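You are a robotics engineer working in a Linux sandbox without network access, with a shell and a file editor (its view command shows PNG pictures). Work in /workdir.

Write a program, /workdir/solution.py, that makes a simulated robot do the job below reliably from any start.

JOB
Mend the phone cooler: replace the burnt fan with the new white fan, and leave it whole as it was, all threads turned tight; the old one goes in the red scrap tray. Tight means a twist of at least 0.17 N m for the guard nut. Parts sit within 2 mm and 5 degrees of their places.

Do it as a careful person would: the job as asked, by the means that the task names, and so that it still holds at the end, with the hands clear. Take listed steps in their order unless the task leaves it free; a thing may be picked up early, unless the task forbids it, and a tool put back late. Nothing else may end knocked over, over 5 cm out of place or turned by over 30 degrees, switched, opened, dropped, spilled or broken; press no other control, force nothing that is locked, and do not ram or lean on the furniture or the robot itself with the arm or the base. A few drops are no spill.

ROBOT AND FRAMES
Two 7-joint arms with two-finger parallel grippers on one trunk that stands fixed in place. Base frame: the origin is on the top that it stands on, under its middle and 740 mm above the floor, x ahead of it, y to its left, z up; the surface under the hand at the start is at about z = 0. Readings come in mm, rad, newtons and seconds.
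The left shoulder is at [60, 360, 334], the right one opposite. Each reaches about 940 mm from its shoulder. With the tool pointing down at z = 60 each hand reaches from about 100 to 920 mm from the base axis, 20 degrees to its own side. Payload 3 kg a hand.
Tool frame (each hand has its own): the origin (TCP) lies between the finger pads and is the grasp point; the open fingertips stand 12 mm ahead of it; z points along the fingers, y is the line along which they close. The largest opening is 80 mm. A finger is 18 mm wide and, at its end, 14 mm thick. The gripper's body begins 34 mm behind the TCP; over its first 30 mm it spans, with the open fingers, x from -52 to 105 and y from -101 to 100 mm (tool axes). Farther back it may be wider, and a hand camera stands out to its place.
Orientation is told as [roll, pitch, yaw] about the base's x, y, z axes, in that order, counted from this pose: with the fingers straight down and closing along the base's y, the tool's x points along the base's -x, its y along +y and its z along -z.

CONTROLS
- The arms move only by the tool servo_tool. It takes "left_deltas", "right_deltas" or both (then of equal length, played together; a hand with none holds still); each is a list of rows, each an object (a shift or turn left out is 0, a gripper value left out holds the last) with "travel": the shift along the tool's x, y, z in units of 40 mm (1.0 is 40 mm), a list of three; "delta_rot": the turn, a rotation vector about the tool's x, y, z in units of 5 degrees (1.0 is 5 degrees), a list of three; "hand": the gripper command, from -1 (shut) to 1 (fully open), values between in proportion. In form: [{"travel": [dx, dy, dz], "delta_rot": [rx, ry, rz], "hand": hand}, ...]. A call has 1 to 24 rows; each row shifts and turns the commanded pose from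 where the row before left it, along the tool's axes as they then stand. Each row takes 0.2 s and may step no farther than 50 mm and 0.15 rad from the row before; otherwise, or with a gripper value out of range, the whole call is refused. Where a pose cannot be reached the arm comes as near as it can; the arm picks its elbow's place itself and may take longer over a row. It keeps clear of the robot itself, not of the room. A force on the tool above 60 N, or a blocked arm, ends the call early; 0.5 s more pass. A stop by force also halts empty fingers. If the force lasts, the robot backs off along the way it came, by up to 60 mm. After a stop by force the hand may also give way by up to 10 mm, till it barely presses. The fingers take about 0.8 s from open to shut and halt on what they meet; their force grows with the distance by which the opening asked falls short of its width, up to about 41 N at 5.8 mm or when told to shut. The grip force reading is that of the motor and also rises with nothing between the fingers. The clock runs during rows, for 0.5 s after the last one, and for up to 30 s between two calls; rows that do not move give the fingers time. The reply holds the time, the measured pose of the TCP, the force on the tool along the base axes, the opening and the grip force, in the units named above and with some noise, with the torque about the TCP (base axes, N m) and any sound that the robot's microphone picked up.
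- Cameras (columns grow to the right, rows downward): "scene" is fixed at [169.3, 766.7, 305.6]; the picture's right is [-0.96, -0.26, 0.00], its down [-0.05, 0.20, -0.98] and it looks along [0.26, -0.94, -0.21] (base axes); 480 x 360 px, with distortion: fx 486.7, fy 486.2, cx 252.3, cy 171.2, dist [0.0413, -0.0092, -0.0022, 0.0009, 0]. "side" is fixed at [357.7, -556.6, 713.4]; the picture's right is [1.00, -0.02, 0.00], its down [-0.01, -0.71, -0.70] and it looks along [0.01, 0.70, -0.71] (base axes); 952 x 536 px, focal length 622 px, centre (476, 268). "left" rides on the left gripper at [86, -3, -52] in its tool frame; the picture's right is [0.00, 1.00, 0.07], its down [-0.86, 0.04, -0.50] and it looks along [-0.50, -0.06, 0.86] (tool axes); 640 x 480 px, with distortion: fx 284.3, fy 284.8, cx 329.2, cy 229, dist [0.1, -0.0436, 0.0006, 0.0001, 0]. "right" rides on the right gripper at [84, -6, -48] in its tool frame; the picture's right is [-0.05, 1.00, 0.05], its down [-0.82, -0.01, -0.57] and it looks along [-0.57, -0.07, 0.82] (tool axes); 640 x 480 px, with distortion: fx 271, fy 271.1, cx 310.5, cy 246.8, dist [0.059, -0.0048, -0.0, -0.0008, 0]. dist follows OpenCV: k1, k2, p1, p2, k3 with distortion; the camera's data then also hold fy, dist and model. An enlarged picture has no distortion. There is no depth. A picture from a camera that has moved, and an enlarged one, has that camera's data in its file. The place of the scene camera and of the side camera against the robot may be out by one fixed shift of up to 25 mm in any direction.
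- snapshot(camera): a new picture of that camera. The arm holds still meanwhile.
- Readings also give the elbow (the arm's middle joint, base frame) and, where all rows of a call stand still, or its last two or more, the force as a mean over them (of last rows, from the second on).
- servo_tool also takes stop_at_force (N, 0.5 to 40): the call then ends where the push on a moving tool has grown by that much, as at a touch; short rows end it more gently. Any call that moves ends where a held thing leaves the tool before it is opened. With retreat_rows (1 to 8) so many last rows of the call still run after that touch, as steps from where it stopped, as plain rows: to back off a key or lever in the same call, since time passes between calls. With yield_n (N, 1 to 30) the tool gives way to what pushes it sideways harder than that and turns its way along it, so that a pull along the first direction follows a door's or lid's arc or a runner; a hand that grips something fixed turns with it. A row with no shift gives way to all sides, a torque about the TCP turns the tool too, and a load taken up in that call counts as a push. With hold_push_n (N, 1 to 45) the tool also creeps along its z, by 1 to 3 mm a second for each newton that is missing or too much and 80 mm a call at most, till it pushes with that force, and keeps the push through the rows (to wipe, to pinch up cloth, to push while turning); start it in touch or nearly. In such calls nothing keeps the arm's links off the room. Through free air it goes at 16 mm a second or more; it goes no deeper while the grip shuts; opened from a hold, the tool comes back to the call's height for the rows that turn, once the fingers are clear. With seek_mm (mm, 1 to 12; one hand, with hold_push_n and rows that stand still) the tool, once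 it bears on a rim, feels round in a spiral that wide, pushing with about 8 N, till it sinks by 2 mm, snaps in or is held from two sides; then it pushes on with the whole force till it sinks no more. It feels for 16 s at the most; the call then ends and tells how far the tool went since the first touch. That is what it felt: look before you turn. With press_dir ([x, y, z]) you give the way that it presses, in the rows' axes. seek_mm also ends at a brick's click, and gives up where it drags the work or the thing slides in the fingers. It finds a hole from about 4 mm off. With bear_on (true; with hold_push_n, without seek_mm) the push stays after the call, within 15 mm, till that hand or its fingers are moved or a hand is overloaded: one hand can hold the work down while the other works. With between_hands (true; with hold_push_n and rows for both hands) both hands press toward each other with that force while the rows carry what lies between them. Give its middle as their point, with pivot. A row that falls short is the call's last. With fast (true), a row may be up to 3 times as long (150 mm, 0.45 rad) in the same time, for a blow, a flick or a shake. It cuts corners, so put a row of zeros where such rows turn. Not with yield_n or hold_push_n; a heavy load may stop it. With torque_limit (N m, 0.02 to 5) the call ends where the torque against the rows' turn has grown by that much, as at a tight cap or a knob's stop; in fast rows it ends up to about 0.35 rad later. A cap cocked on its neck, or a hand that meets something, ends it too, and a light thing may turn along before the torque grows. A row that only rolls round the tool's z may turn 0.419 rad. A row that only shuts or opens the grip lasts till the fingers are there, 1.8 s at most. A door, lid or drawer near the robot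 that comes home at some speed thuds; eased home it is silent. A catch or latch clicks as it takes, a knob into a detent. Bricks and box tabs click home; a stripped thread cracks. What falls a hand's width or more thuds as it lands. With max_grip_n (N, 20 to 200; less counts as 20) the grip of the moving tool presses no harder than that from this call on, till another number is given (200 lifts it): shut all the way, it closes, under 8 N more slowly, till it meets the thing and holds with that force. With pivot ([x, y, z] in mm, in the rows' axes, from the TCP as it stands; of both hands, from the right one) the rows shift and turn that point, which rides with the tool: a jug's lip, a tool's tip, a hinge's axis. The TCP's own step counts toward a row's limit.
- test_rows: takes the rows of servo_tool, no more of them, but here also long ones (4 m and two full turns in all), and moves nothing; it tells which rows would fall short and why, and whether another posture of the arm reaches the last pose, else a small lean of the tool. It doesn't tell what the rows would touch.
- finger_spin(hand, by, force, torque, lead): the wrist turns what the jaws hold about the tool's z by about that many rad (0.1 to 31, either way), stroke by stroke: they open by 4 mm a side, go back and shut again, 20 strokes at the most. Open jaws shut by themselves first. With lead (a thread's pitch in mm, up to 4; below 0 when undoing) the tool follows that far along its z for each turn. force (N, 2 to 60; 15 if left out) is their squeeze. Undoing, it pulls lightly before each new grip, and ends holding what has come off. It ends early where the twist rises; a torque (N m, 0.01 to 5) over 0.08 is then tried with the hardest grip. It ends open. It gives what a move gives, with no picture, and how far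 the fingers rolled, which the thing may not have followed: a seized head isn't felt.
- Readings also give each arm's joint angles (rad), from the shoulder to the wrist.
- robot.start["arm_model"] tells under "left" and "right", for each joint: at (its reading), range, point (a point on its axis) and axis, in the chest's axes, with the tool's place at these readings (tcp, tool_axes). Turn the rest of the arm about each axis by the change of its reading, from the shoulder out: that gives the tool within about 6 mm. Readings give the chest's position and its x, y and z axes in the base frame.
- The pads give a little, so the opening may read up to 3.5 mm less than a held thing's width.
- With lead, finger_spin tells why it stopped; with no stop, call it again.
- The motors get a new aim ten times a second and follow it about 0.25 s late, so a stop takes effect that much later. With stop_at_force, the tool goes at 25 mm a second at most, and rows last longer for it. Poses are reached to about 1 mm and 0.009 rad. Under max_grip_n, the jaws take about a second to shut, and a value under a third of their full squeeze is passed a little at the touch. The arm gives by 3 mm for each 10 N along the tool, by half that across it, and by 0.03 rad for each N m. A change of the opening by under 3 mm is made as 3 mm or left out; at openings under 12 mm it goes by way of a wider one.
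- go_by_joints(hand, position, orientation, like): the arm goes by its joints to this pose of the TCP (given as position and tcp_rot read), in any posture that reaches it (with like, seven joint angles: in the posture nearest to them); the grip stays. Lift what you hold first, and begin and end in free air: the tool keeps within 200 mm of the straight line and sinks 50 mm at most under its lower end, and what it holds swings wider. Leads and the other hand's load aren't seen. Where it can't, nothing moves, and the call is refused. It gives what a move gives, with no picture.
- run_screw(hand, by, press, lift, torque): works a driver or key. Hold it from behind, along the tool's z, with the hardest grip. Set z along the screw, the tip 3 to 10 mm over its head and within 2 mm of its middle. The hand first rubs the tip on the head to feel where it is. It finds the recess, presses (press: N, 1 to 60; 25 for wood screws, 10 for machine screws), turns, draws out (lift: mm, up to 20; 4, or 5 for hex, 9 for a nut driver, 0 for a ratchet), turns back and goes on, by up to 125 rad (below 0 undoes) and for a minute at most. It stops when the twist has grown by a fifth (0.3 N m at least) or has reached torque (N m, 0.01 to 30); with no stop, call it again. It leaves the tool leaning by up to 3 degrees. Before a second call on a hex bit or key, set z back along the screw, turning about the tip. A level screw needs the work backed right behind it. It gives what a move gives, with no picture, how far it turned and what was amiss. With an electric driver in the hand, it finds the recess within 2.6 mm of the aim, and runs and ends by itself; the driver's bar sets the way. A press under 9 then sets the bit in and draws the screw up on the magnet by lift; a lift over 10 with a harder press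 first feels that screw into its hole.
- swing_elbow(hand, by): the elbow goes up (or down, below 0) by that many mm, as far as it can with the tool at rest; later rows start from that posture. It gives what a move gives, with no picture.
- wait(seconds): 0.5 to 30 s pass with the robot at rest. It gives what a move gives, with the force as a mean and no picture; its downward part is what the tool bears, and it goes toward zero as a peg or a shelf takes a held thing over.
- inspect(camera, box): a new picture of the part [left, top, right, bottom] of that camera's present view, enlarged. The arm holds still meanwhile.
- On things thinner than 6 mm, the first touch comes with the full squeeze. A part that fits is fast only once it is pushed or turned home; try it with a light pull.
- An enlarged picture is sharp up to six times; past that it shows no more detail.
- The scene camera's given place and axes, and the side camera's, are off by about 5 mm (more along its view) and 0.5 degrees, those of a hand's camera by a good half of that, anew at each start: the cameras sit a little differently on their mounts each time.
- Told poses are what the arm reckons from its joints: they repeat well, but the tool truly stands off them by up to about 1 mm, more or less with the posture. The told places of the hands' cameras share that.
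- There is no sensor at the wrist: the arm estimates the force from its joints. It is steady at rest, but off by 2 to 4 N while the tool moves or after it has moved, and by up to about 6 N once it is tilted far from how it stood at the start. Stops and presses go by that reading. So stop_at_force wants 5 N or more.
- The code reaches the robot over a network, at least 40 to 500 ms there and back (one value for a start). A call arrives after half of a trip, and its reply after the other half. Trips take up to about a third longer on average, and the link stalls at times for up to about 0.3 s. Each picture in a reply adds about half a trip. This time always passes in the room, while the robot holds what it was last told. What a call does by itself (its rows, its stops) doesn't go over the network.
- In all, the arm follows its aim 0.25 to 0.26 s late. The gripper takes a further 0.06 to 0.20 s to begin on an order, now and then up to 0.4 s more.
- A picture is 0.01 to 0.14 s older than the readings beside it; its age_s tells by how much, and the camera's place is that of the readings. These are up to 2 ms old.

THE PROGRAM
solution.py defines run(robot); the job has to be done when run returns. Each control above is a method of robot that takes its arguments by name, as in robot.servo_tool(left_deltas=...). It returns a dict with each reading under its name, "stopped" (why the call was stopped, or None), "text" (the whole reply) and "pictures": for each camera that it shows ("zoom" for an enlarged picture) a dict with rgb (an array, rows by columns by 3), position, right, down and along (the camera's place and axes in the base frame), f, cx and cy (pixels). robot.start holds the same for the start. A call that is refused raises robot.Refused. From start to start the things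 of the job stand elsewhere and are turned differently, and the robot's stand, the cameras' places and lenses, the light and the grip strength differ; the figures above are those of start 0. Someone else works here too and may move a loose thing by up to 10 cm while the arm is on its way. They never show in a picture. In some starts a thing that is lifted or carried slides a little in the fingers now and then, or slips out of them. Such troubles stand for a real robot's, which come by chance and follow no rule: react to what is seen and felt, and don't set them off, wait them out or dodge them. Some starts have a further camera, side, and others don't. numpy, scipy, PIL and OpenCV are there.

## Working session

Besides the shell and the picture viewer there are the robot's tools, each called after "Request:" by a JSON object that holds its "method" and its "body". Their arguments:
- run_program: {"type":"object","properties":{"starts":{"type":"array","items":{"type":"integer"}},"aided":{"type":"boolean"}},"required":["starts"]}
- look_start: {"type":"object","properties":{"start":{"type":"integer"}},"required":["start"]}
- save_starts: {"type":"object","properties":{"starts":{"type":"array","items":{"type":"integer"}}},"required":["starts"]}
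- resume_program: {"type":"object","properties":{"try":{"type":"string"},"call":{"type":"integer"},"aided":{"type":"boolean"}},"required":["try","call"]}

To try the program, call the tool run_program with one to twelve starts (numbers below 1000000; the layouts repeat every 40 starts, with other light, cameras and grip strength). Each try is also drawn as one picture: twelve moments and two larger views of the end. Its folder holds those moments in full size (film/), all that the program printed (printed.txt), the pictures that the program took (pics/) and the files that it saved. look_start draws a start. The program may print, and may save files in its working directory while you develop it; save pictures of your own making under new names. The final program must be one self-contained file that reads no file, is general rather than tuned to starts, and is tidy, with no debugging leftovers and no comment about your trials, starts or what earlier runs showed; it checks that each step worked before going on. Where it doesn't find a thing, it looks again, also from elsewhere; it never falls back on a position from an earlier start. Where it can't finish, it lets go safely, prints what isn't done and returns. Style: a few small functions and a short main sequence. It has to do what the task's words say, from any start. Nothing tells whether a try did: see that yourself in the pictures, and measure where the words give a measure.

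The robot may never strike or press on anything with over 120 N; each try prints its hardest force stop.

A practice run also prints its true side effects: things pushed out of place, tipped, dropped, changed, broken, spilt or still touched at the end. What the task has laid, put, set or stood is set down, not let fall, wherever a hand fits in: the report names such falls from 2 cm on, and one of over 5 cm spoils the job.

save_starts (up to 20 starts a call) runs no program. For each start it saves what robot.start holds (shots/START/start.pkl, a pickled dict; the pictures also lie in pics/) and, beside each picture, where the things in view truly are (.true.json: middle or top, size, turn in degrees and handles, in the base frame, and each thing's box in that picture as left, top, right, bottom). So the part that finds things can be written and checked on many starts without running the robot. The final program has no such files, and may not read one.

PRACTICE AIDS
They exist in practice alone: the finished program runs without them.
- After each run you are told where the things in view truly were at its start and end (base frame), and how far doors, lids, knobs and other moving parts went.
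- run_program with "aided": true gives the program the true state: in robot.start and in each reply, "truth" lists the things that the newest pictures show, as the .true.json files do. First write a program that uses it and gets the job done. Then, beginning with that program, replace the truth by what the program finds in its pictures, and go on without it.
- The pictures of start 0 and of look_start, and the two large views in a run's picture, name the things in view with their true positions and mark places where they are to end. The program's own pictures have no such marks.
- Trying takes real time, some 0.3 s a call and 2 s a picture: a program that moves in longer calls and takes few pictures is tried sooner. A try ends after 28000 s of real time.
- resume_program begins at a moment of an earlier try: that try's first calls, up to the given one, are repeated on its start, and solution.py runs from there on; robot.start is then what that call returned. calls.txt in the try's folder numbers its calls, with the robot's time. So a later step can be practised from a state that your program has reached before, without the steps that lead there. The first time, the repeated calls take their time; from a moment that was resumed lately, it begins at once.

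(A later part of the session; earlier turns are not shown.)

Request:
{"method": "run_program", "body": {"starts": [4,7,8,11,15,17], "aided": true}}

```text
start 4: the program crashed; ended at 249 s after 191 calls; force stops 0; side effects: cooler foot tipped; cooler foot was pushed out of place; picture: runs/020_start4/film.png
truly, at the start (base frame, mm): white fan middle [356.0, -173.0, 7.0], turned 151.0 degrees; fan shroud middle [338.0, -3.0, 19.0], turned -84.0 degrees; fan guard middle [338.0, -3.0, 33.0], turned -84.0 degrees; guard nut middle [338.0, -3.0, 43.0], turned -174.0 degrees; burnt fan middle [338.0, -3.0, 23.0], turned -84.0 degrees; red scrap tray top [331.0, 196.0, 7.0], turned 96.0 degrees; phone cooler leaflet middle [541.0, 80.0, 124.0], turned -79.0 degrees; parts bin middle [592.0, -391.0, 59.0], turned -65.0 degrees; red scrap tray middle [331.0, 196.0, 16.0], turned 96.0 degrees
truly, at the end (base frame, mm): heat sink middle [325.0, 181.0, 29.0], turned -75.0 degrees; white fan middle [356.0, -172.0, 7.0], turned 151.0 degrees; fan shroud middle [243.0, -114.0, 14.0], turned -81.0 degrees; fan guard middle [243.0, -114.0, 28.0], turned -81.0 degrees; guard nut middle [243.0, 87.0, 8.0], turned -161.0 degrees; burnt fan middle [331.0, 186.0, 28.0], turned -71.0 degrees; red scrap tray top [331.0, 195.0, 7.0], turned 96.0 degrees; repair pallet middle [311.0, -6.0, 0.0], turned -84.0 degrees; cooler foot middle [318.0, 175.0, 30.0], turned -50.0 degrees; red scrap tray middle [331.0, 195.0, 16.0], turned 96.0 degrees; phone cooler leaflet middle [541.0, 80.0, 124.0], turned -79.0 degrees; parts bin middle [592.0, -391.0, 59.0], turned -65.0 degrees; parts bin middle [648.0, -588.0, 59.0], turned -77.0 degrees
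touch 61.0 49.0
off after 12 u 0.931
   held guard nut [-0.1 -0.3 -9.6] 0
put guard nut -0.3 the force on the tool changed by as much
   grip fan guard [  0.8   0.5 -11.6] 51.7
   held fan guard [  1.6  -0.2 -11.3] 11
put fan guard 20.6 the force on the tool changed by as much
   grip fan shroud [ 0.3  0.  -8. ] 53.0
   held fan shroud [ 0.3 -0.5 -8.7] 0
put fan shroud -0.1 the force on the tool changed by as much
MOVED burnt fan [293.0, -18.0, 20.0] [294.0, -11.0, 20.0]
   grip burnt fan [-25.4   8.3   8.8] 22.9
   held burnt fan [-25.4   8.    8.7] 90
put burnt fan 4.3 the force on the tool changed by as much
Traceback (most recent call last):
  File "solution.py", line 99, in run
    try: go(robot,a)
         ~~^^^^^^^^^
  File "solution.py", line 148, in go
    a.move([*a.cp[:2],top+25]); a.move([*c[:2],top+25]); a.rows([{}]); a.see('cooler foot','bare')
                                                                       ~~~~~^^^^^^^^^^^^^^^^^^^^^^
  File "solution.py", line 96, in see
    t=s.T[n]; s.zb(cube(t['centre'],t['size'][0]/2+8,t['size'][2]/2+4),tag+':'+n)
              ~~~~^^^^^^^^^^^^^^^^^^^^^^^^^^^^^^^^^^^^^^^^^^^^^^^^^^^^^^^^^^^^^^^
  File "solution.py", line 94, in zb
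    u=project(pic,pts); s.box([*np.maximum(u.min(0),0),*np.minimum(u.max(0),[640,480])],tag)
                        ~~~~~^^^^^^^^^^^^^^^^^^^^^^^^^^^^^^^^^^^^^^^^^^^^^^^^^^^^^^^^^^^^^^^
  File "solution.py", line 90, in box
    r=s.robot.inspect(camera='left',box=[int(v) for v in box]); s.T.update(truth(r))
Refused: 710 is not a number from 0 to 640

start 7: the program crashed; ended at 312 s after 227 calls; force stops 1, the hardest at 72 N; side effects: cooler foot tipped; cooler foot was pushed out of place; picture: runs/020_start7/film.png
truly, at the start (base frame, mm): white fan middle [390.0, -176.0, 13.0], turned -93.0 degrees; fan shroud middle [361.0, -22.0, 26.0], turned -83.0 degrees; fan guard middle [361.0, -22.0, 40.0], turned -83.0 degrees; guard nut middle [361.0, -22.0, 50.0], turned 7.0 degrees; burnt fan middle [361.0, -22.0, 29.0], turned -83.0 degrees; red scrap tray top [352.0, 183.0, 13.0], turned 97.0 degrees; phone cooler leaflet middle [594.0, -67.0, 130.0], turned -81.0 degrees; red scrap tray middle [352.0, 183.0, 24.0], turned 97.0 degrees; parts bin middle [678.0, -438.0, 62.0], turned -83.0 degrees; cooler foot middle [361.0, -22.0, 30.0], turned -83.0 degrees; repair pallet middle [333.0, -25.0, 6.0], turned -83.0 degrees
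truly, at the end (base frame, mm): heat sink middle [353.0, 275.0, 25.0], turned -98.0 degrees; white fan middle [350.0, 215.0, 17.0], turned -103.0 degrees; fan shroud middle [341.0, 203.0, 43.0], turned -80.0 degrees; fan guard middle [352.0, 238.0, 43.0], turned -75.0 degrees; guard nut middle [265.0, 67.0, 15.0], turned -168.0 degrees; burnt fan middle [353.0, 276.0, 17.0], turned -92.0 degrees; red scrap tray top [357.0, 242.0, 13.0], turned 88.0 degrees; cooler foot middle [352.0, 273.0, 34.0], turned 174.0 degrees; red scrap tray middle [357.0, 242.0, 24.0], turned 88.0 degrees; repair pallet middle [333.0, -25.0, 6.0], turned -83.0 degrees; phone cooler leaflet middle [594.0, -67.0, 130.0], turned -81.0 degrees; blue t-shirt middle [240.0, 571.0, 41.0], its own corners (two of the hem, then the upper outer ends) [[148.0, 553.0, 0.0], [248.0, 590.0, -1.0], [175.0, 437.0, 10.0], [166.0, 622.0, -2.0]], the middle of its top edge [352.0, 553.0, 2.0], 12% lying open
touch 67.5 56.0
off after 11 u 0.948
   held guard nut [-1.3 -0.6 -8.1] 0
put guard nut -0.9 the force on the tool changed by as much
   grip fan guard [ -0.3  -0.4 -11.4] 53.2
   held fan guard [  0.1  -0.8 -11.5] 11
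put fan guard 29.2 the force on the tool changed by as much
   grip fan shroud [-0.6 -0.7 -8. ] 53.8
   held fan shroud [-1.  -0.2 -7.7] 0
put fan shroud 0.2 the force on the tool changed by as much
MOVED burnt fan [293.0, -23.0, 24.0] [294.0, -33.0, 24.0]
MOVED burnt fan [294.0, -33.0, 24.0] [296.0, -37.0, 25.0]
   grip burnt fan [-4.5 -8.6 -6.2] 45.2
   held burnt fan [-3.6 -6.1 -8.7] 117
put burnt fan 18.5 the force on the tool changed by as much
   grip white fan [  0.8  -0.3 -14.9] 43.0
   held white fan [  1.3  -0.7 -14.9] 0
put white fan 27.7 the force on the tool changed by as much
   grip fan shroud [  0.3  -4.1 -11.2] 61.0
   held fan shroud [  1.4  -4.3 -12.1] 0
put fan shroud 30.6 the force on the tool changed by as much
Traceback (most recent call last):
  File "solution.py", line 99, in run
    try: go(robot,a)
         ~~^^^^^^^^^
  File "solution.py", line 150, in go
    a.zb(cube([*c[:2],top-5],12,8),'post')
    ~~~~^^^^^^^^^^^^^^^^^^^^^^^^^^^^^^^^^^
  File "solution.py", line 94, in zb
    u=project(pic,pts); s.box([*np.maximum(u.min(0),0),*np.minimum(u.max(0),[640,480])],tag)
                        ~~~~~^^^^^^^^^^^^^^^^^^^^^^^^^^^^^^^^^^^^^^^^^^^^^^^^^^^^^^^^^^^^^^^
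  File "solution.py", line 90, in box
    r=s.robot.inspect(camera='left',box=[int(v) for v in box]); s.T.update(truth(r))
Refused: -67 is not a number from 0 to 640

start 8: the program ran to its end; ended at 528 s after 353 calls; force stops 0; side effects: none; picture: runs/020_start8/film.png
truly, at the start (base frame, mm): heat sink middle [335.0, 2.0, 16.0], turned -91.0 degrees; white fan middle [359.0, -208.0, 7.0], turned 176.0 degrees; fan shroud middle [335.0, 2.0, 20.0], turned -91.0 degrees; fan guard middle [335.0, 2.0, 36.0], turned -91.0 degrees; guard nut middle [335.0, 2.0, 46.0], turned -91.0 degrees; burnt fan middle [335.0, 2.0, 24.0], turned -91.0 degrees; red scrap tray top [356.0, 187.0, 6.0], turned -88.0 degrees; parts bin middle [591.0, -454.0, 53.0], turned -91.0 degrees; phone cooler leaflet middle [577.0, -47.0, 123.0], turned -92.0 degrees; red scrap tray middle [356.0, 187.0, 16.0], turned -88.0 degrees; parts bin middle [587.0, -624.0, 53.0], turned -91.0 degrees; cooler foot middle [335.0, 2.0, 25.0], turned -91.0 degrees; repair pallet middle [305.0, 2.0, -1.0], turned -91.0 degrees
truly, at the end (base frame, mm): heat sink middle [336.0, 0.0, 16.0], turned -90.0 degrees; white fan middle [336.0, 0.0, 24.0], turned 178.0 degrees; fan shroud middle [335.0, 0.0, 20.0], turned -90.0 degrees; fan guard middle [335.0, 0.0, 36.0], turned -78.0 degrees; guard nut middle [336.0, 1.0, 46.0], turned 45.0 degrees; burnt fan middle [356.0, 186.0, 11.0], turned -90.0 degrees; red scrap tray top [356.0, 186.0, 6.0], turned -88.0 degrees; cooler foot middle [336.0, 1.0, 25.0], turned -90.0 degrees; repair pallet middle [305.0, 1.0, -1.0], turned -91.0 degrees; red scrap tray middle [356.0, 186.0, 16.0], turned -88.0 degrees; phone cooler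 leaflet middle [577.0, -47.0, 123.0], turned -92.0 degrees; parts bin middle [591.0, -454.0, 53.0], turned -91.0 degrees; parts bin middle [587.0, -624.0, 53.0], turned -91.0 degrees
touch 63.9 52.0
off after 14 u 1.017
   held guard nut [-0.2 -0.5 -8.9] 1
put guard nut -0.3 the force on the tool changed by as much
   grip fan guard [  0.1  -1.1 -10.2] 57.8
   held fan guard [ -0.4  -1.3 -10.9] 0
put fan guard 0.3 the force on the tool changed by as much
   grip fan shroud [-0.3 -1.2 -7. ] 58.2
   held fan shroud [-0.4 -0.4 -6.4] 0
put fan shroud -0.1 the force on the tool changed by as much
   grip burnt fan [ -0.1  -0.9 -11.1] 46.5
   held burnt fan [  1.1  -0.6 -10.8] 0
put burnt fan 1.1 the force on the tool changed by as much
   grip white fan [-1.7 -0.6 -8.5] 46.6
   held white fan [-2.1 -0.7 -8.5] 0
put white fan 17.8  the force on the tool changed by as muc
   grip fan shroud [ 0.4 -1.  -6.9] 58.2
   held fan shroud [ 1.  -0.4 -6.4] 0
put fan shroud -0.4 the force on the tool changed by as much
   grip fan guard [ -0.2  -0.4 -11.2] 56.8
   held fan guard [ -0.3  -1.1 -11. ] 0
put fan guard 7.3  the force on the tool changed by as muc
   grip guard nut [ 0.3 -0.2 -8.8] 23.4
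   held guard nut [ 0.7 -0.4 -8.5] 0
put guard nut 0.7 the force on the tool changed by as much
tight after 14 -0.504
     guard nut [336.0, 1.0] y45.0 t0 z[40.0, 52.0] | fan guard [335.0, 0.0] y-78.0 t0 z[32.0, 40.0] | cooler foot [336.0, 1.0] y-90.0 t0 z[2.0, 48.0]

start 11: the program ran to its end; ended at 578 s after 358 calls; force stops 17, the hardest at 169 N; side effects: cooler foot tipped; cooler foot was pushed out of place; picture: runs/020_start11/film.png
truly, at the start (base frame, mm): heat sink middle [356.0, -3.0, 20.0], turned -92.0 degrees; white fan middle [381.0, -188.0, 11.0], turned 6.0 degrees; fan shroud middle [356.0, -3.0, 24.0], turned -92.0 degrees; fan guard middle [356.0, -3.0, 41.0], turned -92.0 degrees; guard nut middle [356.0, -3.0, 51.0], turned -92.0 degrees; burnt fan middle [356.0, -3.0, 29.0], turned -92.0 degrees; red scrap tray top [385.0, 208.0, 10.0], turned 173.0 degrees; red scrap tray middle [385.0, 208.0, 19.0], turned 173.0 degrees; phone cooler leaflet middle [608.0, -25.0, 126.0], turned -90.0 degrees; parts bin middle [603.0, -463.0, 53.0], turned -92.0 degrees; cooler foot middle [356.0, -3.0, 30.0], turned -92.0 degrees; repair pallet middle [324.0, -2.0, 3.0], turned -92.0 degrees; blue t-shirt middle [322.0, 601.0, 37.0], its own corners (two of the hem, then the upper outer ends) [[229.0, 596.0, -3.0], [333.0, 619.0, -5.0], [237.0, 479.0, 6.0], [257.0, 663.0, -5.0]], the middle of its top edge [430.0, 566.0, -2.0], 12% lying open
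truly, at the end (base frame, mm): heat sink middle [347.0, 375.0, 14.0], turned -69.0 degrees; white fan middle [509.0, -26.0, 11.0], turned 26.0 degrees; fan shroud middle [471.0, -82.0, 37.0], turned -145.0 degrees; fan guard middle [146.0, -5.0, -2.0], turned -165.0 degrees; guard nut middle [539.0, -2.0, 0.0], turned -65.0 degrees; burnt fan middle [289.0, 138.0, 11.0], turned -94.0 degrees; repair pallet middle [378.0, 149.0, 3.0], turned -81.0 degrees; cooler foot middle [449.0, 341.0, 22.0], turned 91.0 degrees; red scrap tray middle [370.0, 396.0, 19.0], turned -159.0 degrees; phone cooler leaflet middle [649.0, 12.0, 126.0], turned -92.0 degrees; blue t-shirt middle [322.0, 601.0, 37.0], its own corners (two of the hem, then the upper outer ends) [[229.0, 596.0, -3.0], [333.0, 619.0, -5.0], [237.0, 479.0, 6.0], [257.0, 663.0, -5.0]], the middle of its top edge [430.0, 566.0, -2.0], 12% lying open; parts bin middle [603.0, -463.0, 53.0], turned -92.0 degrees; parts bin middle [597.0, -632.0, 53.0], turned -92.0 degrees
touch 69.5 57.0
off after 14 u 1.052
   held guard nut [-1.  -0.9 -7.7] 0
put guard nut -0.5 the force on the tool changed by as much
   grip fan guard [ -0.7  -0.8 -10.7] 59.0
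   held fan guard [ -1.   -0.9 -11.4] 18
put fan guard 23.7 the force on the tool changed by as much
   grip fan shroud [ 0.  -0.7 -6.6] 60.7
   held fan shroud [ 0.2  0.1 -6.5] 0
put fan shroud -0.1 the force on the tool changed by as much
   grip burnt fan [-0.9 -0.9 -0.5] 50.9
   held burnt fan [-104.6 -208.9  -78.4] 174
put burnt fan 11.1 
   grip white fan [ -3.   0. -27.] 0.0
   held white fan [  26.5 -182.8  -81.2] 0
put white fan 10.7 
   grip fan shroud [ -2.7  -0.3 -20.2] 60.0
   held fan shroud [ -1.9  -0.8 -19.8] 0
put fan shroud 60.2 the force on the tool changed by as much
   grip fan guard [  0.2  -0.4 -10.8] 58.6
   held fan guard [ -0.5  -0.4 -10.8] 180
put fan guard 23.0 the force on the tool changed by as much
   grip guard nut [ 0.8 -0.2 -7.4] 24.0
   held guard nut [ 1.1 -0.2 -7.8] 0
put guard nut 8.2 the force on the tool changed by as much
tight after 15 -0.033
     guard nut [539.0, -2.0] y-65.0 t0 z[-6.0, 6.0] | fan guard [146.0, -5.0] y-165.0 t0 z[-6.0, 2.0] | cooler foot [449.0, 341.0] y91.0 t124 z[-17.0, 60.0]

start 15: the program crashed; ended at 226 s after 191 calls; force stops 1, the hardest at 85 N; side effects: cooler foot was pushed out of place; picture: runs/020_start15/film.png
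truly, at the start (base frame, mm): heat sink middle [356.0, 100.0, 24.0], turned -92.0 degrees; white fan middle [359.0, -81.0, 14.0], turned -48.0 degrees; fan shroud middle [356.0, 100.0, 28.0], turned -92.0 degrees; fan guard middle [356.0, 100.0, 44.0], turned -92.0 degrees; guard nut middle [356.0, 100.0, 55.0], turned -92.0 degrees; burnt fan middle [356.0, 100.0, 32.0], turned -92.0 degrees; red scrap tray top [376.0, 349.0, 13.0], turned 75.0 degrees; red scrap tray middle [376.0, 349.0, 23.0], turned 75.0 degrees; phone cooler leaflet middle [597.0, 164.0, 129.0], turned -84.0 degrees; cooler foot middle [356.0, 100.0, 33.0], turned -92.0 degrees; parts bin middle [601.0, -360.0, 54.0], turned -92.0 degrees; repair pallet middle [324.0, 102.0, 5.0], turned -92.0 degrees
truly, at the end (base frame, mm): heat sink middle [380.0, 188.0, 27.0], turned 138.0 degrees; white fan middle [357.0, -83.0, 14.0], turned -48.0 degrees; fan shroud middle [261.0, -10.0, 21.0], turned -91.0 degrees; fan guard middle [260.0, -10.0, 38.0], turned -90.0 degrees; guard nut middle [259.0, 189.0, 16.0], turned -88.0 degrees; burnt fan middle [328.0, 105.0, 18.0], turned -94.0 degrees; red scrap tray top [364.0, 205.0, 13.0], turned 86.0 degrees; repair pallet middle [322.0, 100.0, 5.0], turned -92.0 degrees; cooler foot middle [380.0, 188.0, 37.0], turned -4.0 degrees; red scrap tray middle [364.0, 205.0, 23.0], turned 86.0 degrees; phone cooler leaflet middle [597.0, 164.0, 129.0], turned -84.0 degrees; parts bin middle [594.0, -530.0, 54.0], turned -92.0 degrees; parts bin middle [601.0, -360.0, 54.0], turned -92.0 degrees
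touch 73.6 61.0
off after 12 u 1.069
   held guard nut [ 0.  0. -7.] 0
put guard nut -1.3 the force on the tool changed by as much
   grip fan guard [  0.    0.1 -10.6] 60.2
   held fan guard [  0.2   0.5 -10.2] 19
put fan guard 24.1 the force on the tool changed by as much
   grip fan shroud [ 0.1  0.  -9.8] 61.8
   held fan shroud [ -0.2   0.  -10.2] 1
put fan shroud 4.3 the force on the tool changed by as much
MOVED burnt fan [314.0, 88.0, 30.0] [327.0, 97.0, 30.0]
MOVED burnt fan [327.0, 97.0, 30.0] [334.0, 106.0, 27.0]
   grip burnt fan [ 6.5  0.9 -6.5] 50.5
   held burnt fan [ -47.  -243.3  -62. ] 170
put burnt fan 11.2 the force on the tool changed by as much
Traceback (most recent call last):
  File "solution.py", line 99, in run
    try: go(robot,a)
         ~~^^^^^^^^^
  File "solution.py", line 148, in go
    a.move([*a.cp[:2],top+25]); a.move([*c[:2],top+25]); a.rows([{}]); a.see('cooler foot','bare')
                                                                       ~~~~~^^^^^^^^^^^^^^^^^^^^^^
  File "solution.py", line 96, in see
    t=s.T[n]; s.zb(cube(t['centre'],t['size'][0]/2+8,t['size'][2]/2+4),tag+':'+n)
              ~~~~^^^^^^^^^^^^^^^^^^^^^^^^^^^^^^^^^^^^^^^^^^^^^^^^^^^^^^^^^^^^^^^
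  File "solution.py", line 94, in zb
    u=project(pic,pts); s.box([*np.maximum(u.min(0),0),*np.minimum(u.max(0),[640,480])],tag)
                        ~~~~~^^^^^^^^^^^^^^^^^^^^^^^^^^^^^^^^^^^^^^^^^^^^^^^^^^^^^^^^^^^^^^^
  File "solution.py", line 90, in box
    r=s.robot.inspect(camera='left',box=[int(v) for v in box]); s.T.update(truth(r))
Refused: 645 is not a number from 0 to 640

start 17: the program ran to its end; ended at 282 s after 246 calls; force stops 0; side effects: none; picture: runs/020_start17/film.png
truly, at the start (base frame, mm): heat sink middle [326.0, 46.0, 23.0], turned -86.0 degrees; white fan middle [329.0, -156.0, 14.0], turned -82.0 degrees; fan shroud middle [326.0, 46.0, 27.0], turned -86.0 degrees; fan guard middle [326.0, 46.0, 42.0], turned -86.0 degrees; guard nut middle [326.0, 46.0, 52.0], turned 102.0 degrees; burnt fan middle [326.0, 46.0, 31.0], turned -86.0 degrees; red scrap tray top [341.0, 238.0, 14.0], turned -6.0 degrees; phone cooler leaflet middle [559.0, 86.0, 131.0], turned -83.0 degrees; parts bin middle [599.0, -328.0, 57.0], turned -132.0 degrees; red scrap tray middle [341.0, 238.0, 25.0], turned -6.0 degrees; cooler foot middle [326.0, 46.0, 32.0], turned -86.0 degrees; repair pallet middle [297.0, 44.0, 6.0], turned -86.0 degrees
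truly, at the end (base frame, mm): heat sink middle [344.0, 242.0, 17.0], turned -75.0 degrees; white fan middle [330.0, 47.0, 27.0], turned -87.0 degrees; fan shroud middle [330.0, 47.0, 29.0], turned -86.0 degrees; fan guard middle [325.0, 114.0, 17.0], turned -30.0 degrees; guard nut middle [327.0, 47.0, 59.0], turned -131.0 degrees; burnt fan middle [339.0, 240.0, 25.0], turned -72.0 degrees; red scrap tray top [341.0, 238.0, 14.0], turned -6.0 degrees; cooler foot middle [330.0, 47.0, 34.0], turned -86.0 degrees; repair pallet middle [297.0, 44.0, 6.0], turned -86.0 degrees; red scrap tray middle [341.0, 238.0, 25.0], turned -6.0 degrees; phone cooler leaflet middle [559.0, 86.0, 131.0], turned -83.0 degrees; parts bin middle [603.0, -570.0, 57.0], turned -83.0 degrees
touch 70.4 58.0
off after 9 u 0.983
   held guard nut [ 0.   0.9 -8.7] 0
put guard nut -0.7 the force on the tool changed by as much
   grip fan guard [ -0.2   0.6 -10.5] 55.4
   held fan guard [  0.7   1.3 -10. ] 17
put fan guard 3.6 the force on the tool changed by as much
   grip fan shroud [ 2.2  1.2 -6.1] 56.4
   held fan shroud [ 2.   1.  -6.2] 5
put fan shroud 0.4 the force on the tool changed by as much
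   grip burnt fan [ 1.1  1.  -7.5] 46.1
   held burnt fan [ 1.4  0.2 -7.3] 5
put burnt fan 4.6 the force on the tool changed by as much
   grip white fan [ 1.5  1.4 -9.2] 44.4
   held white fan [ 1.8  1.1 -9.1] 0
put white fan 27.6 the force on the tool changed by as much
   grip fan shroud [ 0.2  0.7 -8.1] 56.2
   held fan shroud [-0.4  0.8 -8. ] 0
put fan shroud 4.9 the force on the tool changed by as much
   grip fan guard [  0.6   1.3 -11.2] 55.2
   held fan guard [  0.6   0.7 -11.9] 0
put fan guard 18.5 the force on the tool changed by as much
   grip guard nut [-0.5  1.4 -8.2] 22.1
   held guard nut [-1.   0.9 -9. ] 0
put guard nut 4.4 the force on the tool changed by as much
tight after 1 -0.953
     guard nut [327.0, 47.0] y-131.0 t5 z[52.0, 66.0] | fan guard [325.0, 114.0] y-30.0 t6 z[9.0, 25.0] | cooler foot [330.0, 47.0] y-86.0 t5 z[10.0, 59.0]
```

```bash
cd /workdir; for d in runs/020*; do echo $d; grep -v "^   [gh]" $d/printed.txt | cut -c1-150 | head -3; done
```

```text
runs/020_start11
touch 69.5 57.0
off after 14 u 1.052
put guard nut -0.5 the force on the tool changed by as much
runs/020_start15
touch 73.6 61.0
off after 12 u 1.069
put guard nut -1.3 the force on the tool changed by as much
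runs/020_start17
touch 70.4 58.0
off after 9 u 0.983
put guard nut -0.7 the force on the tool changed by as much
runs/020_start4
touch 61.0 49.0
off after 12 u 0.931
put guard nut -0.3 the force on the tool changed by as much
runs/020_start7
touch 67.5 56.0
off after 11 u 0.948
put guard nut -0.9 the force on the tool changed by as much
runs/020_start8
touch 63.9 52.0
off after 14 u 1.017
put guard nut -0.3 the force on the tool changed by as much
```

```bash
cd /workdir && ls && ls dev runs && cat dev/base0.py && cat dev/collect.py
```

```text
crops.py
dev
mont.py
pics
runs
shots
solution.py
start0
tab.py
v
dev:
base0.py
collect.py
t1.py
t2.py
vis0.py

runs:
003_start9
004_start12
006_start3
007_start3
008_start3
009_start3
010_start3
011_start3
012_start3
013_start3
014_start3
015_start3
016_start3
017_start3
018_start3
019_start0
019_start10
019_start9
020_start11
020_start15
020_start17
020_start4
020_start7
020_start8
import numpy as np, cv2, pickle, time
from scipy.spatial.transform import Rotation as Rot
DOWN=np.diag([-1.,1.,-1.])
def att(yaw=0,pitch=0,roll=0):
    return Rot.from_euler('xyz',[roll,pitch,yaw]).as_matrix()@DOWN
class Arm:
    def __init__(s,robot,side):
        s.robot=robot; s.side=side; s.r=robot.start; s.shots=[]
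        if side+'_position' not in s.r: s.r=robot.wait(seconds=0.5)
        s.sync()
    def sync(s): s.cp,s.cR=s.p,s.R
    def g(s,k): return s.r[f'{s.side}_{k}']
    @property
    def p(s): return np.array(s.g('position'))
    @property
    def R(s): return Rot.from_euler('xyz',s.g('tcp_rot')).as_matrix()@DOWN
    def log(s,tag=''):
        print(tag,'t',s.r['t'],'p',s.g('position'),'rot',s.g('tcp_rot'),'F',s.g('ft_force'),'T',s.g('ft_torque'),'open',s.g('opening'),s.g('gripper_force'),s.r['stopped'] or '',[l for l in s.r['text'].split('\n') if not l.startswith(('left','right','chest','t:','stopped'))] or '')
    def rows(s,rows,**k):
        s.r=s.robot.servo_tool(**{s.side+'_deltas':rows},**k)
        for r in rows:
            s.cp=s.cp+s.cR@np.array(r.get('travel',[0,0,0]))*40
            s.cR=s.cR@Rot.from_rotvec(np.radians(5)*np.array(r.get('delta_rot',[0,0,0]))).as_matrix()
        if s.r['stopped'] or 'hold_push_n' in k or 'yield_n' in k: s.sync()
        return s.r
    def move(s,p,R=None,step=40,hand=None,**k):
        p0,R0=s.cp,s.cR
        R=R0 if R is None else R
        rv=Rot.from_matrix(R0.T@R).as_rotvec(); d=np.array(p)-p0
        n=max(1,int(np.ceil(np.linalg.norm(d)/step)),int(np.ceil(np.linalg.norm(rv)/0.14)))
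        rows=[]
        for i in range(n):
            Ri=R0@Rot.from_rotvec(rv*i/n).as_matrix()
            row={'travel':(Ri.T@d/n/40).tolist(),'delta_rot':(np.degrees(rv/n)/5).tolist()}
            if hand is not None: row['hand']=hand/40-1
            rows.append(row)
        for i in range(0,n,24):
            s.rows(rows[i:i+24],**k)
            if s.r['stopped']: break
        return s.r
    def by(s,d,**k): return s.move(s.cp+d,**k)
    def roll(s,ang,step=0.4,**k):
        n=int(np.ceil(abs(ang)/step))
        return s.rows([{'delta_rot':[0,0,np.degrees(ang/n)/5]}]*n,**k)
    def grip(s,mm,**k):
        return s.rows([{'hand':mm/40-1}],**k)
    def snap(s,tag=''):
        r=s.robot.snapshot(camera=s.side)
        s.shots.append((tag,r)); return r['pictures'][s.side]
    def zoom(s,box,tag=''):
        r=s.robot.inspect(camera=s.side,box=[int(v) for v in box])
        s.shots.append((tag,r)); return r['pictures']['zoom']
def project(pic,P):
    P=np.atleast_2d(P)-pic['position']
    z=P@pic['along']; x=P@pic['right']/z; y=P@pic['down']/z
    k1,k2,p1,p2,k3=pic.get('dist',np.zeros(5))
    r2=x*x+y*y; g=1+k1*r2+k2*r2*r2+k3*r2**3
    xd=x*g+2*p1*x*y+p2*(r2+2*x*x); yd=y*g+p1*(r2+2*y*y)+2*p2*x*y
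    return np.stack([pic['f']*xd+pic['cx'],pic.get('fy',pic['f'])*yd+pic['cy']],-1)
def truth(r):
    t=r['truth']
    if isinstance(t,dict): t=t.get('things',t)
    return {x['name']:x for x in t if 'centre' in x}
def show(a,names,r=None):
    T=truth(r or a.shots[-1][1])
    print('    ',' | '.join(f"{n} {T[n]['centre'][:2]} y{T[n]['yaw']} t{T[n]['tilt']} z{T[n]['foot_top_z']}" for n in names if n in T))
def look(a,c,r=45,tag='',names=('guard nut','cooler foot')):
    pic=a.snap(tag)
    pts=np.array(c)+np.array([[x,y,z] for x in (-r,r) for y in (-r,r) for z in (-10,10)])*np.array([.8,.8,1])
    u=project(pic,pts); lo=np.maximum(u.min(0),0); hi=np.minimum(u.max(0),[640,480])
    show(a,names)
    a.zoom([*lo,*hi],tag)
def extra(a): print('    ',[l for l in a.r['text'].split('\n') if not l.startswith(('left_','right_','chest','t:'))])
def st(a,tag):
    T=truth(a.r); n=T['guard nut']; f=T['cooler foot']
    print(tag,'z',a.p[2],'yaw',round(np.degrees(a.g('tcp_rot')[2]),1),'Fz',a.g('ft_force')[2],'Tz',a.g('ft_torque')[2],'op',a.g('opening'),'nut',n['yaw'],n['foot_top_z'][0],'foot',f['yaw'],f['foot_top_z'][0],(a.r['stopped'] or '')[:160],[l for l in a.r['text'].split('\n') if not l.startswith(('left','right','chest','t:','stopped'))] or '')
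def tz(a,n=4):
    v=[]
    for i in range(n):
        a.r=a.robot.wait(seconds=0.5); v.append(a.g('ft_torque')[2])
    return v
import numpy as np, cv2, pickle, time
from scipy.spatial.transform import Rotation as Rot
DOWN=np.diag([-1.,1.,-1.])
def att(yaw=0,pitch=0,roll=0):
    return Rot.from_euler('xyz',[roll,pitch,yaw]).as_matrix()@DOWN
class Arm:
    def __init__(s,robot,side):
        s.robot=robot; s.side=side; s.r=robot.start; s.shots=[]
        if side+'_position' not in s.r: s.r=robot.wait(seconds=0.5)
        s.sync()
    def sync(s): s.cp,s.cR=s.p,s.R
    def g(s,k): return s.r[f'{s.side}_{k}']
    @property
    def p(s): return np.array(s.g('position'))
    @property
    def R(s): return Rot.from_euler('xyz',s.g('tcp_rot')).as_matrix()@DOWN
    def log(s,tag=''):
        print(tag,'t',s.r['t'],'p',s.g('position'),'rot',s.g('tcp_rot'),'F',s.g('ft_force'),'T',s.g('ft_torque'),'open',s.g('opening'),s.g('gripper_force'),s.r['stopped'] or '',[l for l in s.r['text'].split('\n') if not l.startswith(('left','right','chest','t:','stopped'))] or '')
    def rows(s,rows,**k):
        s.r=s.robot.servo_tool(**{s.side+'_deltas':rows},**k)
        for r in rows:
            s.cp=s.cp+s.cR@np.array(r.get('travel',[0,0,0]))*40
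            s.cR=s.cR@Rot.from_rotvec(np.radians(5)*np.array(r.get('delta_rot',[0,0,0]))).as_matrix()
        if s.r['stopped'] or 'hold_push_n' in k or 'yield_n' in k: s.sync()
        return s.r
    def move(s,p,R=None,step=40,hand=None,**k):
        p0,R0=s.cp,s.cR
        R=R0 if R is None else R
        rv=Rot.from_matrix(R0.T@R).as_rotvec(); d=np.array(p)-p0
        n=max(1,int(np.ceil(np.linalg.norm(d)/step)),int(np.ceil(np.linalg.norm(rv)/0.14)))
        rows=[]
        for i in range(n):
            Ri=R0@Rot.from_rotvec(rv*i/n).as_matrix()
            row={'travel':(Ri.T@d/n/40).tolist(),'delta_rot':(np.degrees(rv/n)/5).tolist()}
            if hand is not None: row['hand']=hand/40-1
            rows.append(row)
        for i in range(0,n,24):
            s.rows(rows[i:i+24],**k)
            if s.r['stopped']: break
        return s.r
    def by(s,d,**k): return s.move(s.cp+d,**k)
    def roll(s,ang,step=0.4,**k):
        n=int(np.ceil(abs(ang)/step))
        return s.rows([{'delta_rot':[0,0,np.degrees(ang/n)/5]}]*n,**k)
    def grip(s,mm,**k):
        return s.rows([{'hand':mm/40-1}],**k)
    def snap(s,tag=''):
        r=s.robot.snapshot(camera=s.side)
        s.shots.append((tag,r)); return r['pictures'][s.side]
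    def zoom(s,box,tag=''):
        r=s.robot.inspect(camera=s.side,box=[int(v) for v in box])
        s.shots.append((tag,r)); return r['pictures']['zoom']
def project(pic,P):
    P=np.atleast_2d(P)-pic['position']
    z=P@pic['along']; x=P@pic['right']/z; y=P@pic['down']/z
    k1,k2,p1,p2,k3=pic.get('dist',np.zeros(5))
    r2=x*x+y*y; g=1+k1*r2+k2*r2*r2+k3*r2**3
    xd=x*g+2*p1*x*y+p2*(r2+2*x*x); yd=y*g+p1*(r2+2*y*y)+2*p2*x*y
    return np.stack([pic['f']*xd+pic['cx'],pic.get('fy',pic['f'])*yd+pic['cy']],-1)
def truth(r):
    t=r['truth']
    if isinstance(t,dict): t=t.get('things',t)
    return {x['name']:x for x in t if 'centre' in x}
def show(a,names,r=None):
    T=truth(r or a.shots[-1][1])
    print('    ',' | '.join(f"{n} {T[n]['centre'][:2]} y{T[n]['yaw']} t{T[n]['tilt']} z{T[n]['foot_top_z']}" for n in names if n in T))
def look(a,c,r=45,tag='',names=('guard nut','cooler foot')):
    pic=a.snap(tag)
    pts=np.array(c)+np.array([[x,y,z] for x in (-r,r) for y in (-r,r) for z in (-10,10)])*np.array([.8,.8,1])
    u=project(pic,pts); lo=np.maximum(u.min(0),0); hi=np.minimum(u.max(0),[640,480])
    show(a,names)
    a.zoom([*lo,*hi],tag)
def extra(a): print('    ',[l for l in a.r['text'].split('\n') if not l.startswith(('left_','right_','chest','t:'))])
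def st(a,tag):
    T=truth(a.r); n=T['guard nut']; f=T['cooler foot']
    print(tag,'z',a.p[2],'yaw',round(np.degrees(a.g('tcp_rot')[2]),1),'Fz',a.g('ft_force')[2],'Tz',a.g('ft_torque')[2],'op',a.g('opening'),'nut',n['yaw'],n['foot_top_z'][0],'foot',f['yaw'],f['foot_top_z'][0],(a.r['stopped'] or '')[:160],[l for l in a.r['text'].split('\n') if not l.startswith(('left','right','chest','t:','stopped'))] or '')
def tz(a,n=4):
    v=[]
    for i in range(n):
        a.r=a.robot.wait(seconds=0.5); v.append(a.g('ft_torque')[2])
    return v
def cube(c,r,h): return np.array(c)+np.array([[r*np.cos(t),r*np.sin(t),z] for t in np.arange(12)*np.pi/6 for z in (-h,h)])
class A(Arm):
    def setup(s):
        p=s.robot.start['pictures']['left']; s.pic=p
        s.m={k:s.R.T@(p[k]-(s.p if k=='position' else 0)) for k in ('position','right','down','along')}
        s.T=truth(s.robot.start); s.data=[]
    def tr(s): s.T.update(truth(s.r)); return s.T
    def box(s,box,tag):
        r=s.robot.inspect(camera='left',box=[int(v) for v in box]); s.T.update(truth(r))
        s.data.append(dict(tag=tag,pic=r['pictures']['zoom'],p=s.p,R=s.R,op=s.g('opening'),T={k:dict(v) for k,v in s.T.items()}))
    def zb(s,pts,tag):
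        pic={**s.pic,**{k:s.R@v+(s.p if k=='position' else 0) for k,v in s.m.items()}}
        u=project(pic,pts); s.box([*np.maximum(u.min(0),0),*np.minimum(u.max(0),[640,480])],tag)
    def see(s,n,tag):
        t=s.T[n]; s.zb(cube(t['centre'],t['size'][0]/2+8,t['size'][2]/2+4),tag+':'+n)
def run(robot):
    a=A(robot,'left'); a.setup()
    try: go(robot,a)
    finally: pickle.dump(a.data,open('data.pkl','wb'))
def go(robot,a):
    b=Arm(robot,'right'); b.move([380,b.p[1],380],att()); b.move([380,-520,380])
    a.move([380,a.p[1],330],att()); a.move([300,60,330]); a.rows([{}]); a.box([0,0,640,480],'over')
    T=a.T; z0=T['white fan']['foot_top_z'][0]; u=T['fan guard']['size'][0]/58
    for s in (-1,1): a.zb(cube(a.p+a.R@[5,s*48,0],13,13),'finger')
    for s in (-1,1): a.zb(cube([T['repair pallet']['centre'][0],T['repair pallet']['centre'][1]+s*140,10],150,1),'half')
    c=np.array(T['guard nut']['centre']); zt=T['guard nut']['foot_top_z'][1]
    a.move([c[0],c[1],150])
    for y,dx in ((0,0),(0,60),(-np.pi/2,0),(-3,0)):
        a.move([c[0]+dx,c[1],zt+30],att(y)); a.rows([{}]); a.zb(cube(c-[0,0,20],40,26),'cooler')
    a.move(a.cp,att(-1.5)); a.move(a.cp,att()); a.zb(cube([c[0],c[1],z0+5],75,1),'nest')
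    a.grip(0); a.by([0,0,-12]); a.by([0,0,-12],step=.7,stop_at_force=6); print('touch',a.p[2],zt); a.data.append(dict(tag='touch',p=a.p)); a.by([0,0,6]); a.grip(40)
    z=T['guard nut']['foot_top_z'][0]+14.5
    a.roll(np.pi)
    for i in range(16):
        a.move([c[0],c[1],z],step=6)
        if i%4==0: a.see('fan guard','undo')
        a.grip(0); a.roll(-np.pi); z+=.5; a.tr()
        if T['guard nut']['foot_top_z'][0]-T['fan guard']['foot_top_z'][1]>=4:
            a.see('fan guard','prelift'); a.by([0,0,4.5]); a.see('fan guard','lift')
            if T['fan guard']['centre'][2]<z0+33*u+1.3: print('off after',i+1,'u',round(u,3)); break
            a.by([0,0,-4.5])
        a.grip(36); a.roll(np.pi)
    top=z0+45*u
    park={'guard nut':(-95,90),'fan guard':(-95,-10),'fan shroud':(-95,-110)}
    def carry(n,xy,z):
        for p in ([*a.cp[:2],z],[*xy,z]):
            a.move(p,step=8 if p[0]==a.cp[0] else 20)
            if a.r['stopped']: a.log('LOST '+n); a.snap(); show(a,[n]); raise SystemExit
        a.rows([{}]); a.tr(); t=T[n]; print('   held',n,np.round(np.array(t['centre'])-a.p,1),t['tilt'])
    def take(n):
        for k in range(2):
            t=T[n]; zg=t['foot_top_z'][0]+(19 if n=='fan shroud' else 15)
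            a.move([*a.cp[:2],top+25]); a.move([*t['centre'][:2],top+25],hand=min(80,t['size'][0]+14)); a.move([*t['centre'][:2],zg+30]); a.rows([{}]); a.snap(); T.update(truth(a.shots[-1][1])); a.see(n,'take')
            if np.linalg.norm(np.subtract(T[n]['centre'],t['centre']))<3: break
            print('MOVED',n,t['centre'],T[n]['centre'])
        a.move([*T[n]['centre'][:2],zg],step=8); a.grip(0); a.see(n,'grip'); print('   grip',n,np.round(np.array(T[n]['centre'])-a.p,1),a.g('opening'))
        return zg-t['foot_top_z'][0]
    def put(n,xy,z,h):
        carry(n,xy,top+8+h); a.see(n,'held')
        a.move([*xy,z+h+(6 if z<z0+5 else top+3-z)],step=10); a.move([*xy,z+h-5],step=1.5,stop_at_force=8); print('put',n,round(a.p[2]-z-h,1),(a.r['stopped'] or '')[30:70])
        if n!='guard nut' or z==z0:
            a.grip(T[n]['size'][0]+8); a.by([0,0,30],step=10); a.rows([{}]); a.tr(); a.see(n,'put')
    put('guard nut',c[:2]+park['guard nut'],z0,15)
    for n in ('fan guard','fan shroud'): put(n,c[:2]+park[n],z0,take(n))
    h=take('burnt fan'); a.by([0,0,40],step=8); a.snap(); T.update(truth(a.shots[-1][1]))
    put('burnt fan',T['red scrap tray']['centre'][:2],z0+4,h)
    a.move([*a.cp[:2],top+25]); a.move([*c[:2],top+25]); a.rows([{}]); a.see('cooler foot','bare')
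    for n,z in (('white fan',17),('fan shroud',6),('fan guard',29),('guard nut',42.5)):
        a.zb(cube([*c[:2],top-5],12,8),'post')
        put(n,T['cooler foot']['centre'][:2],z0+z*u,take(n))
    z=a.p[2]-1.5
    for i in range(16):
        a.move([*T['cooler foot']['centre'][:2],z],att()); a.grip(0); a.roll(np.pi,step=.2,torque_limit=.22); s=a.r['stopped']; y=a.g('tcp_rot')[2]; a.tr()
        a.grip(36); a.roll(y if y<1 else y-2*np.pi); z=T['guard nut']['foot_top_z'][0]+14.5
        if s: print('tight after',i+1,y); break
    a.by([0,0,30]); a.see('fan guard','end'); show(a,['guard nut','fan guard','cooler foot'],a.r)
```

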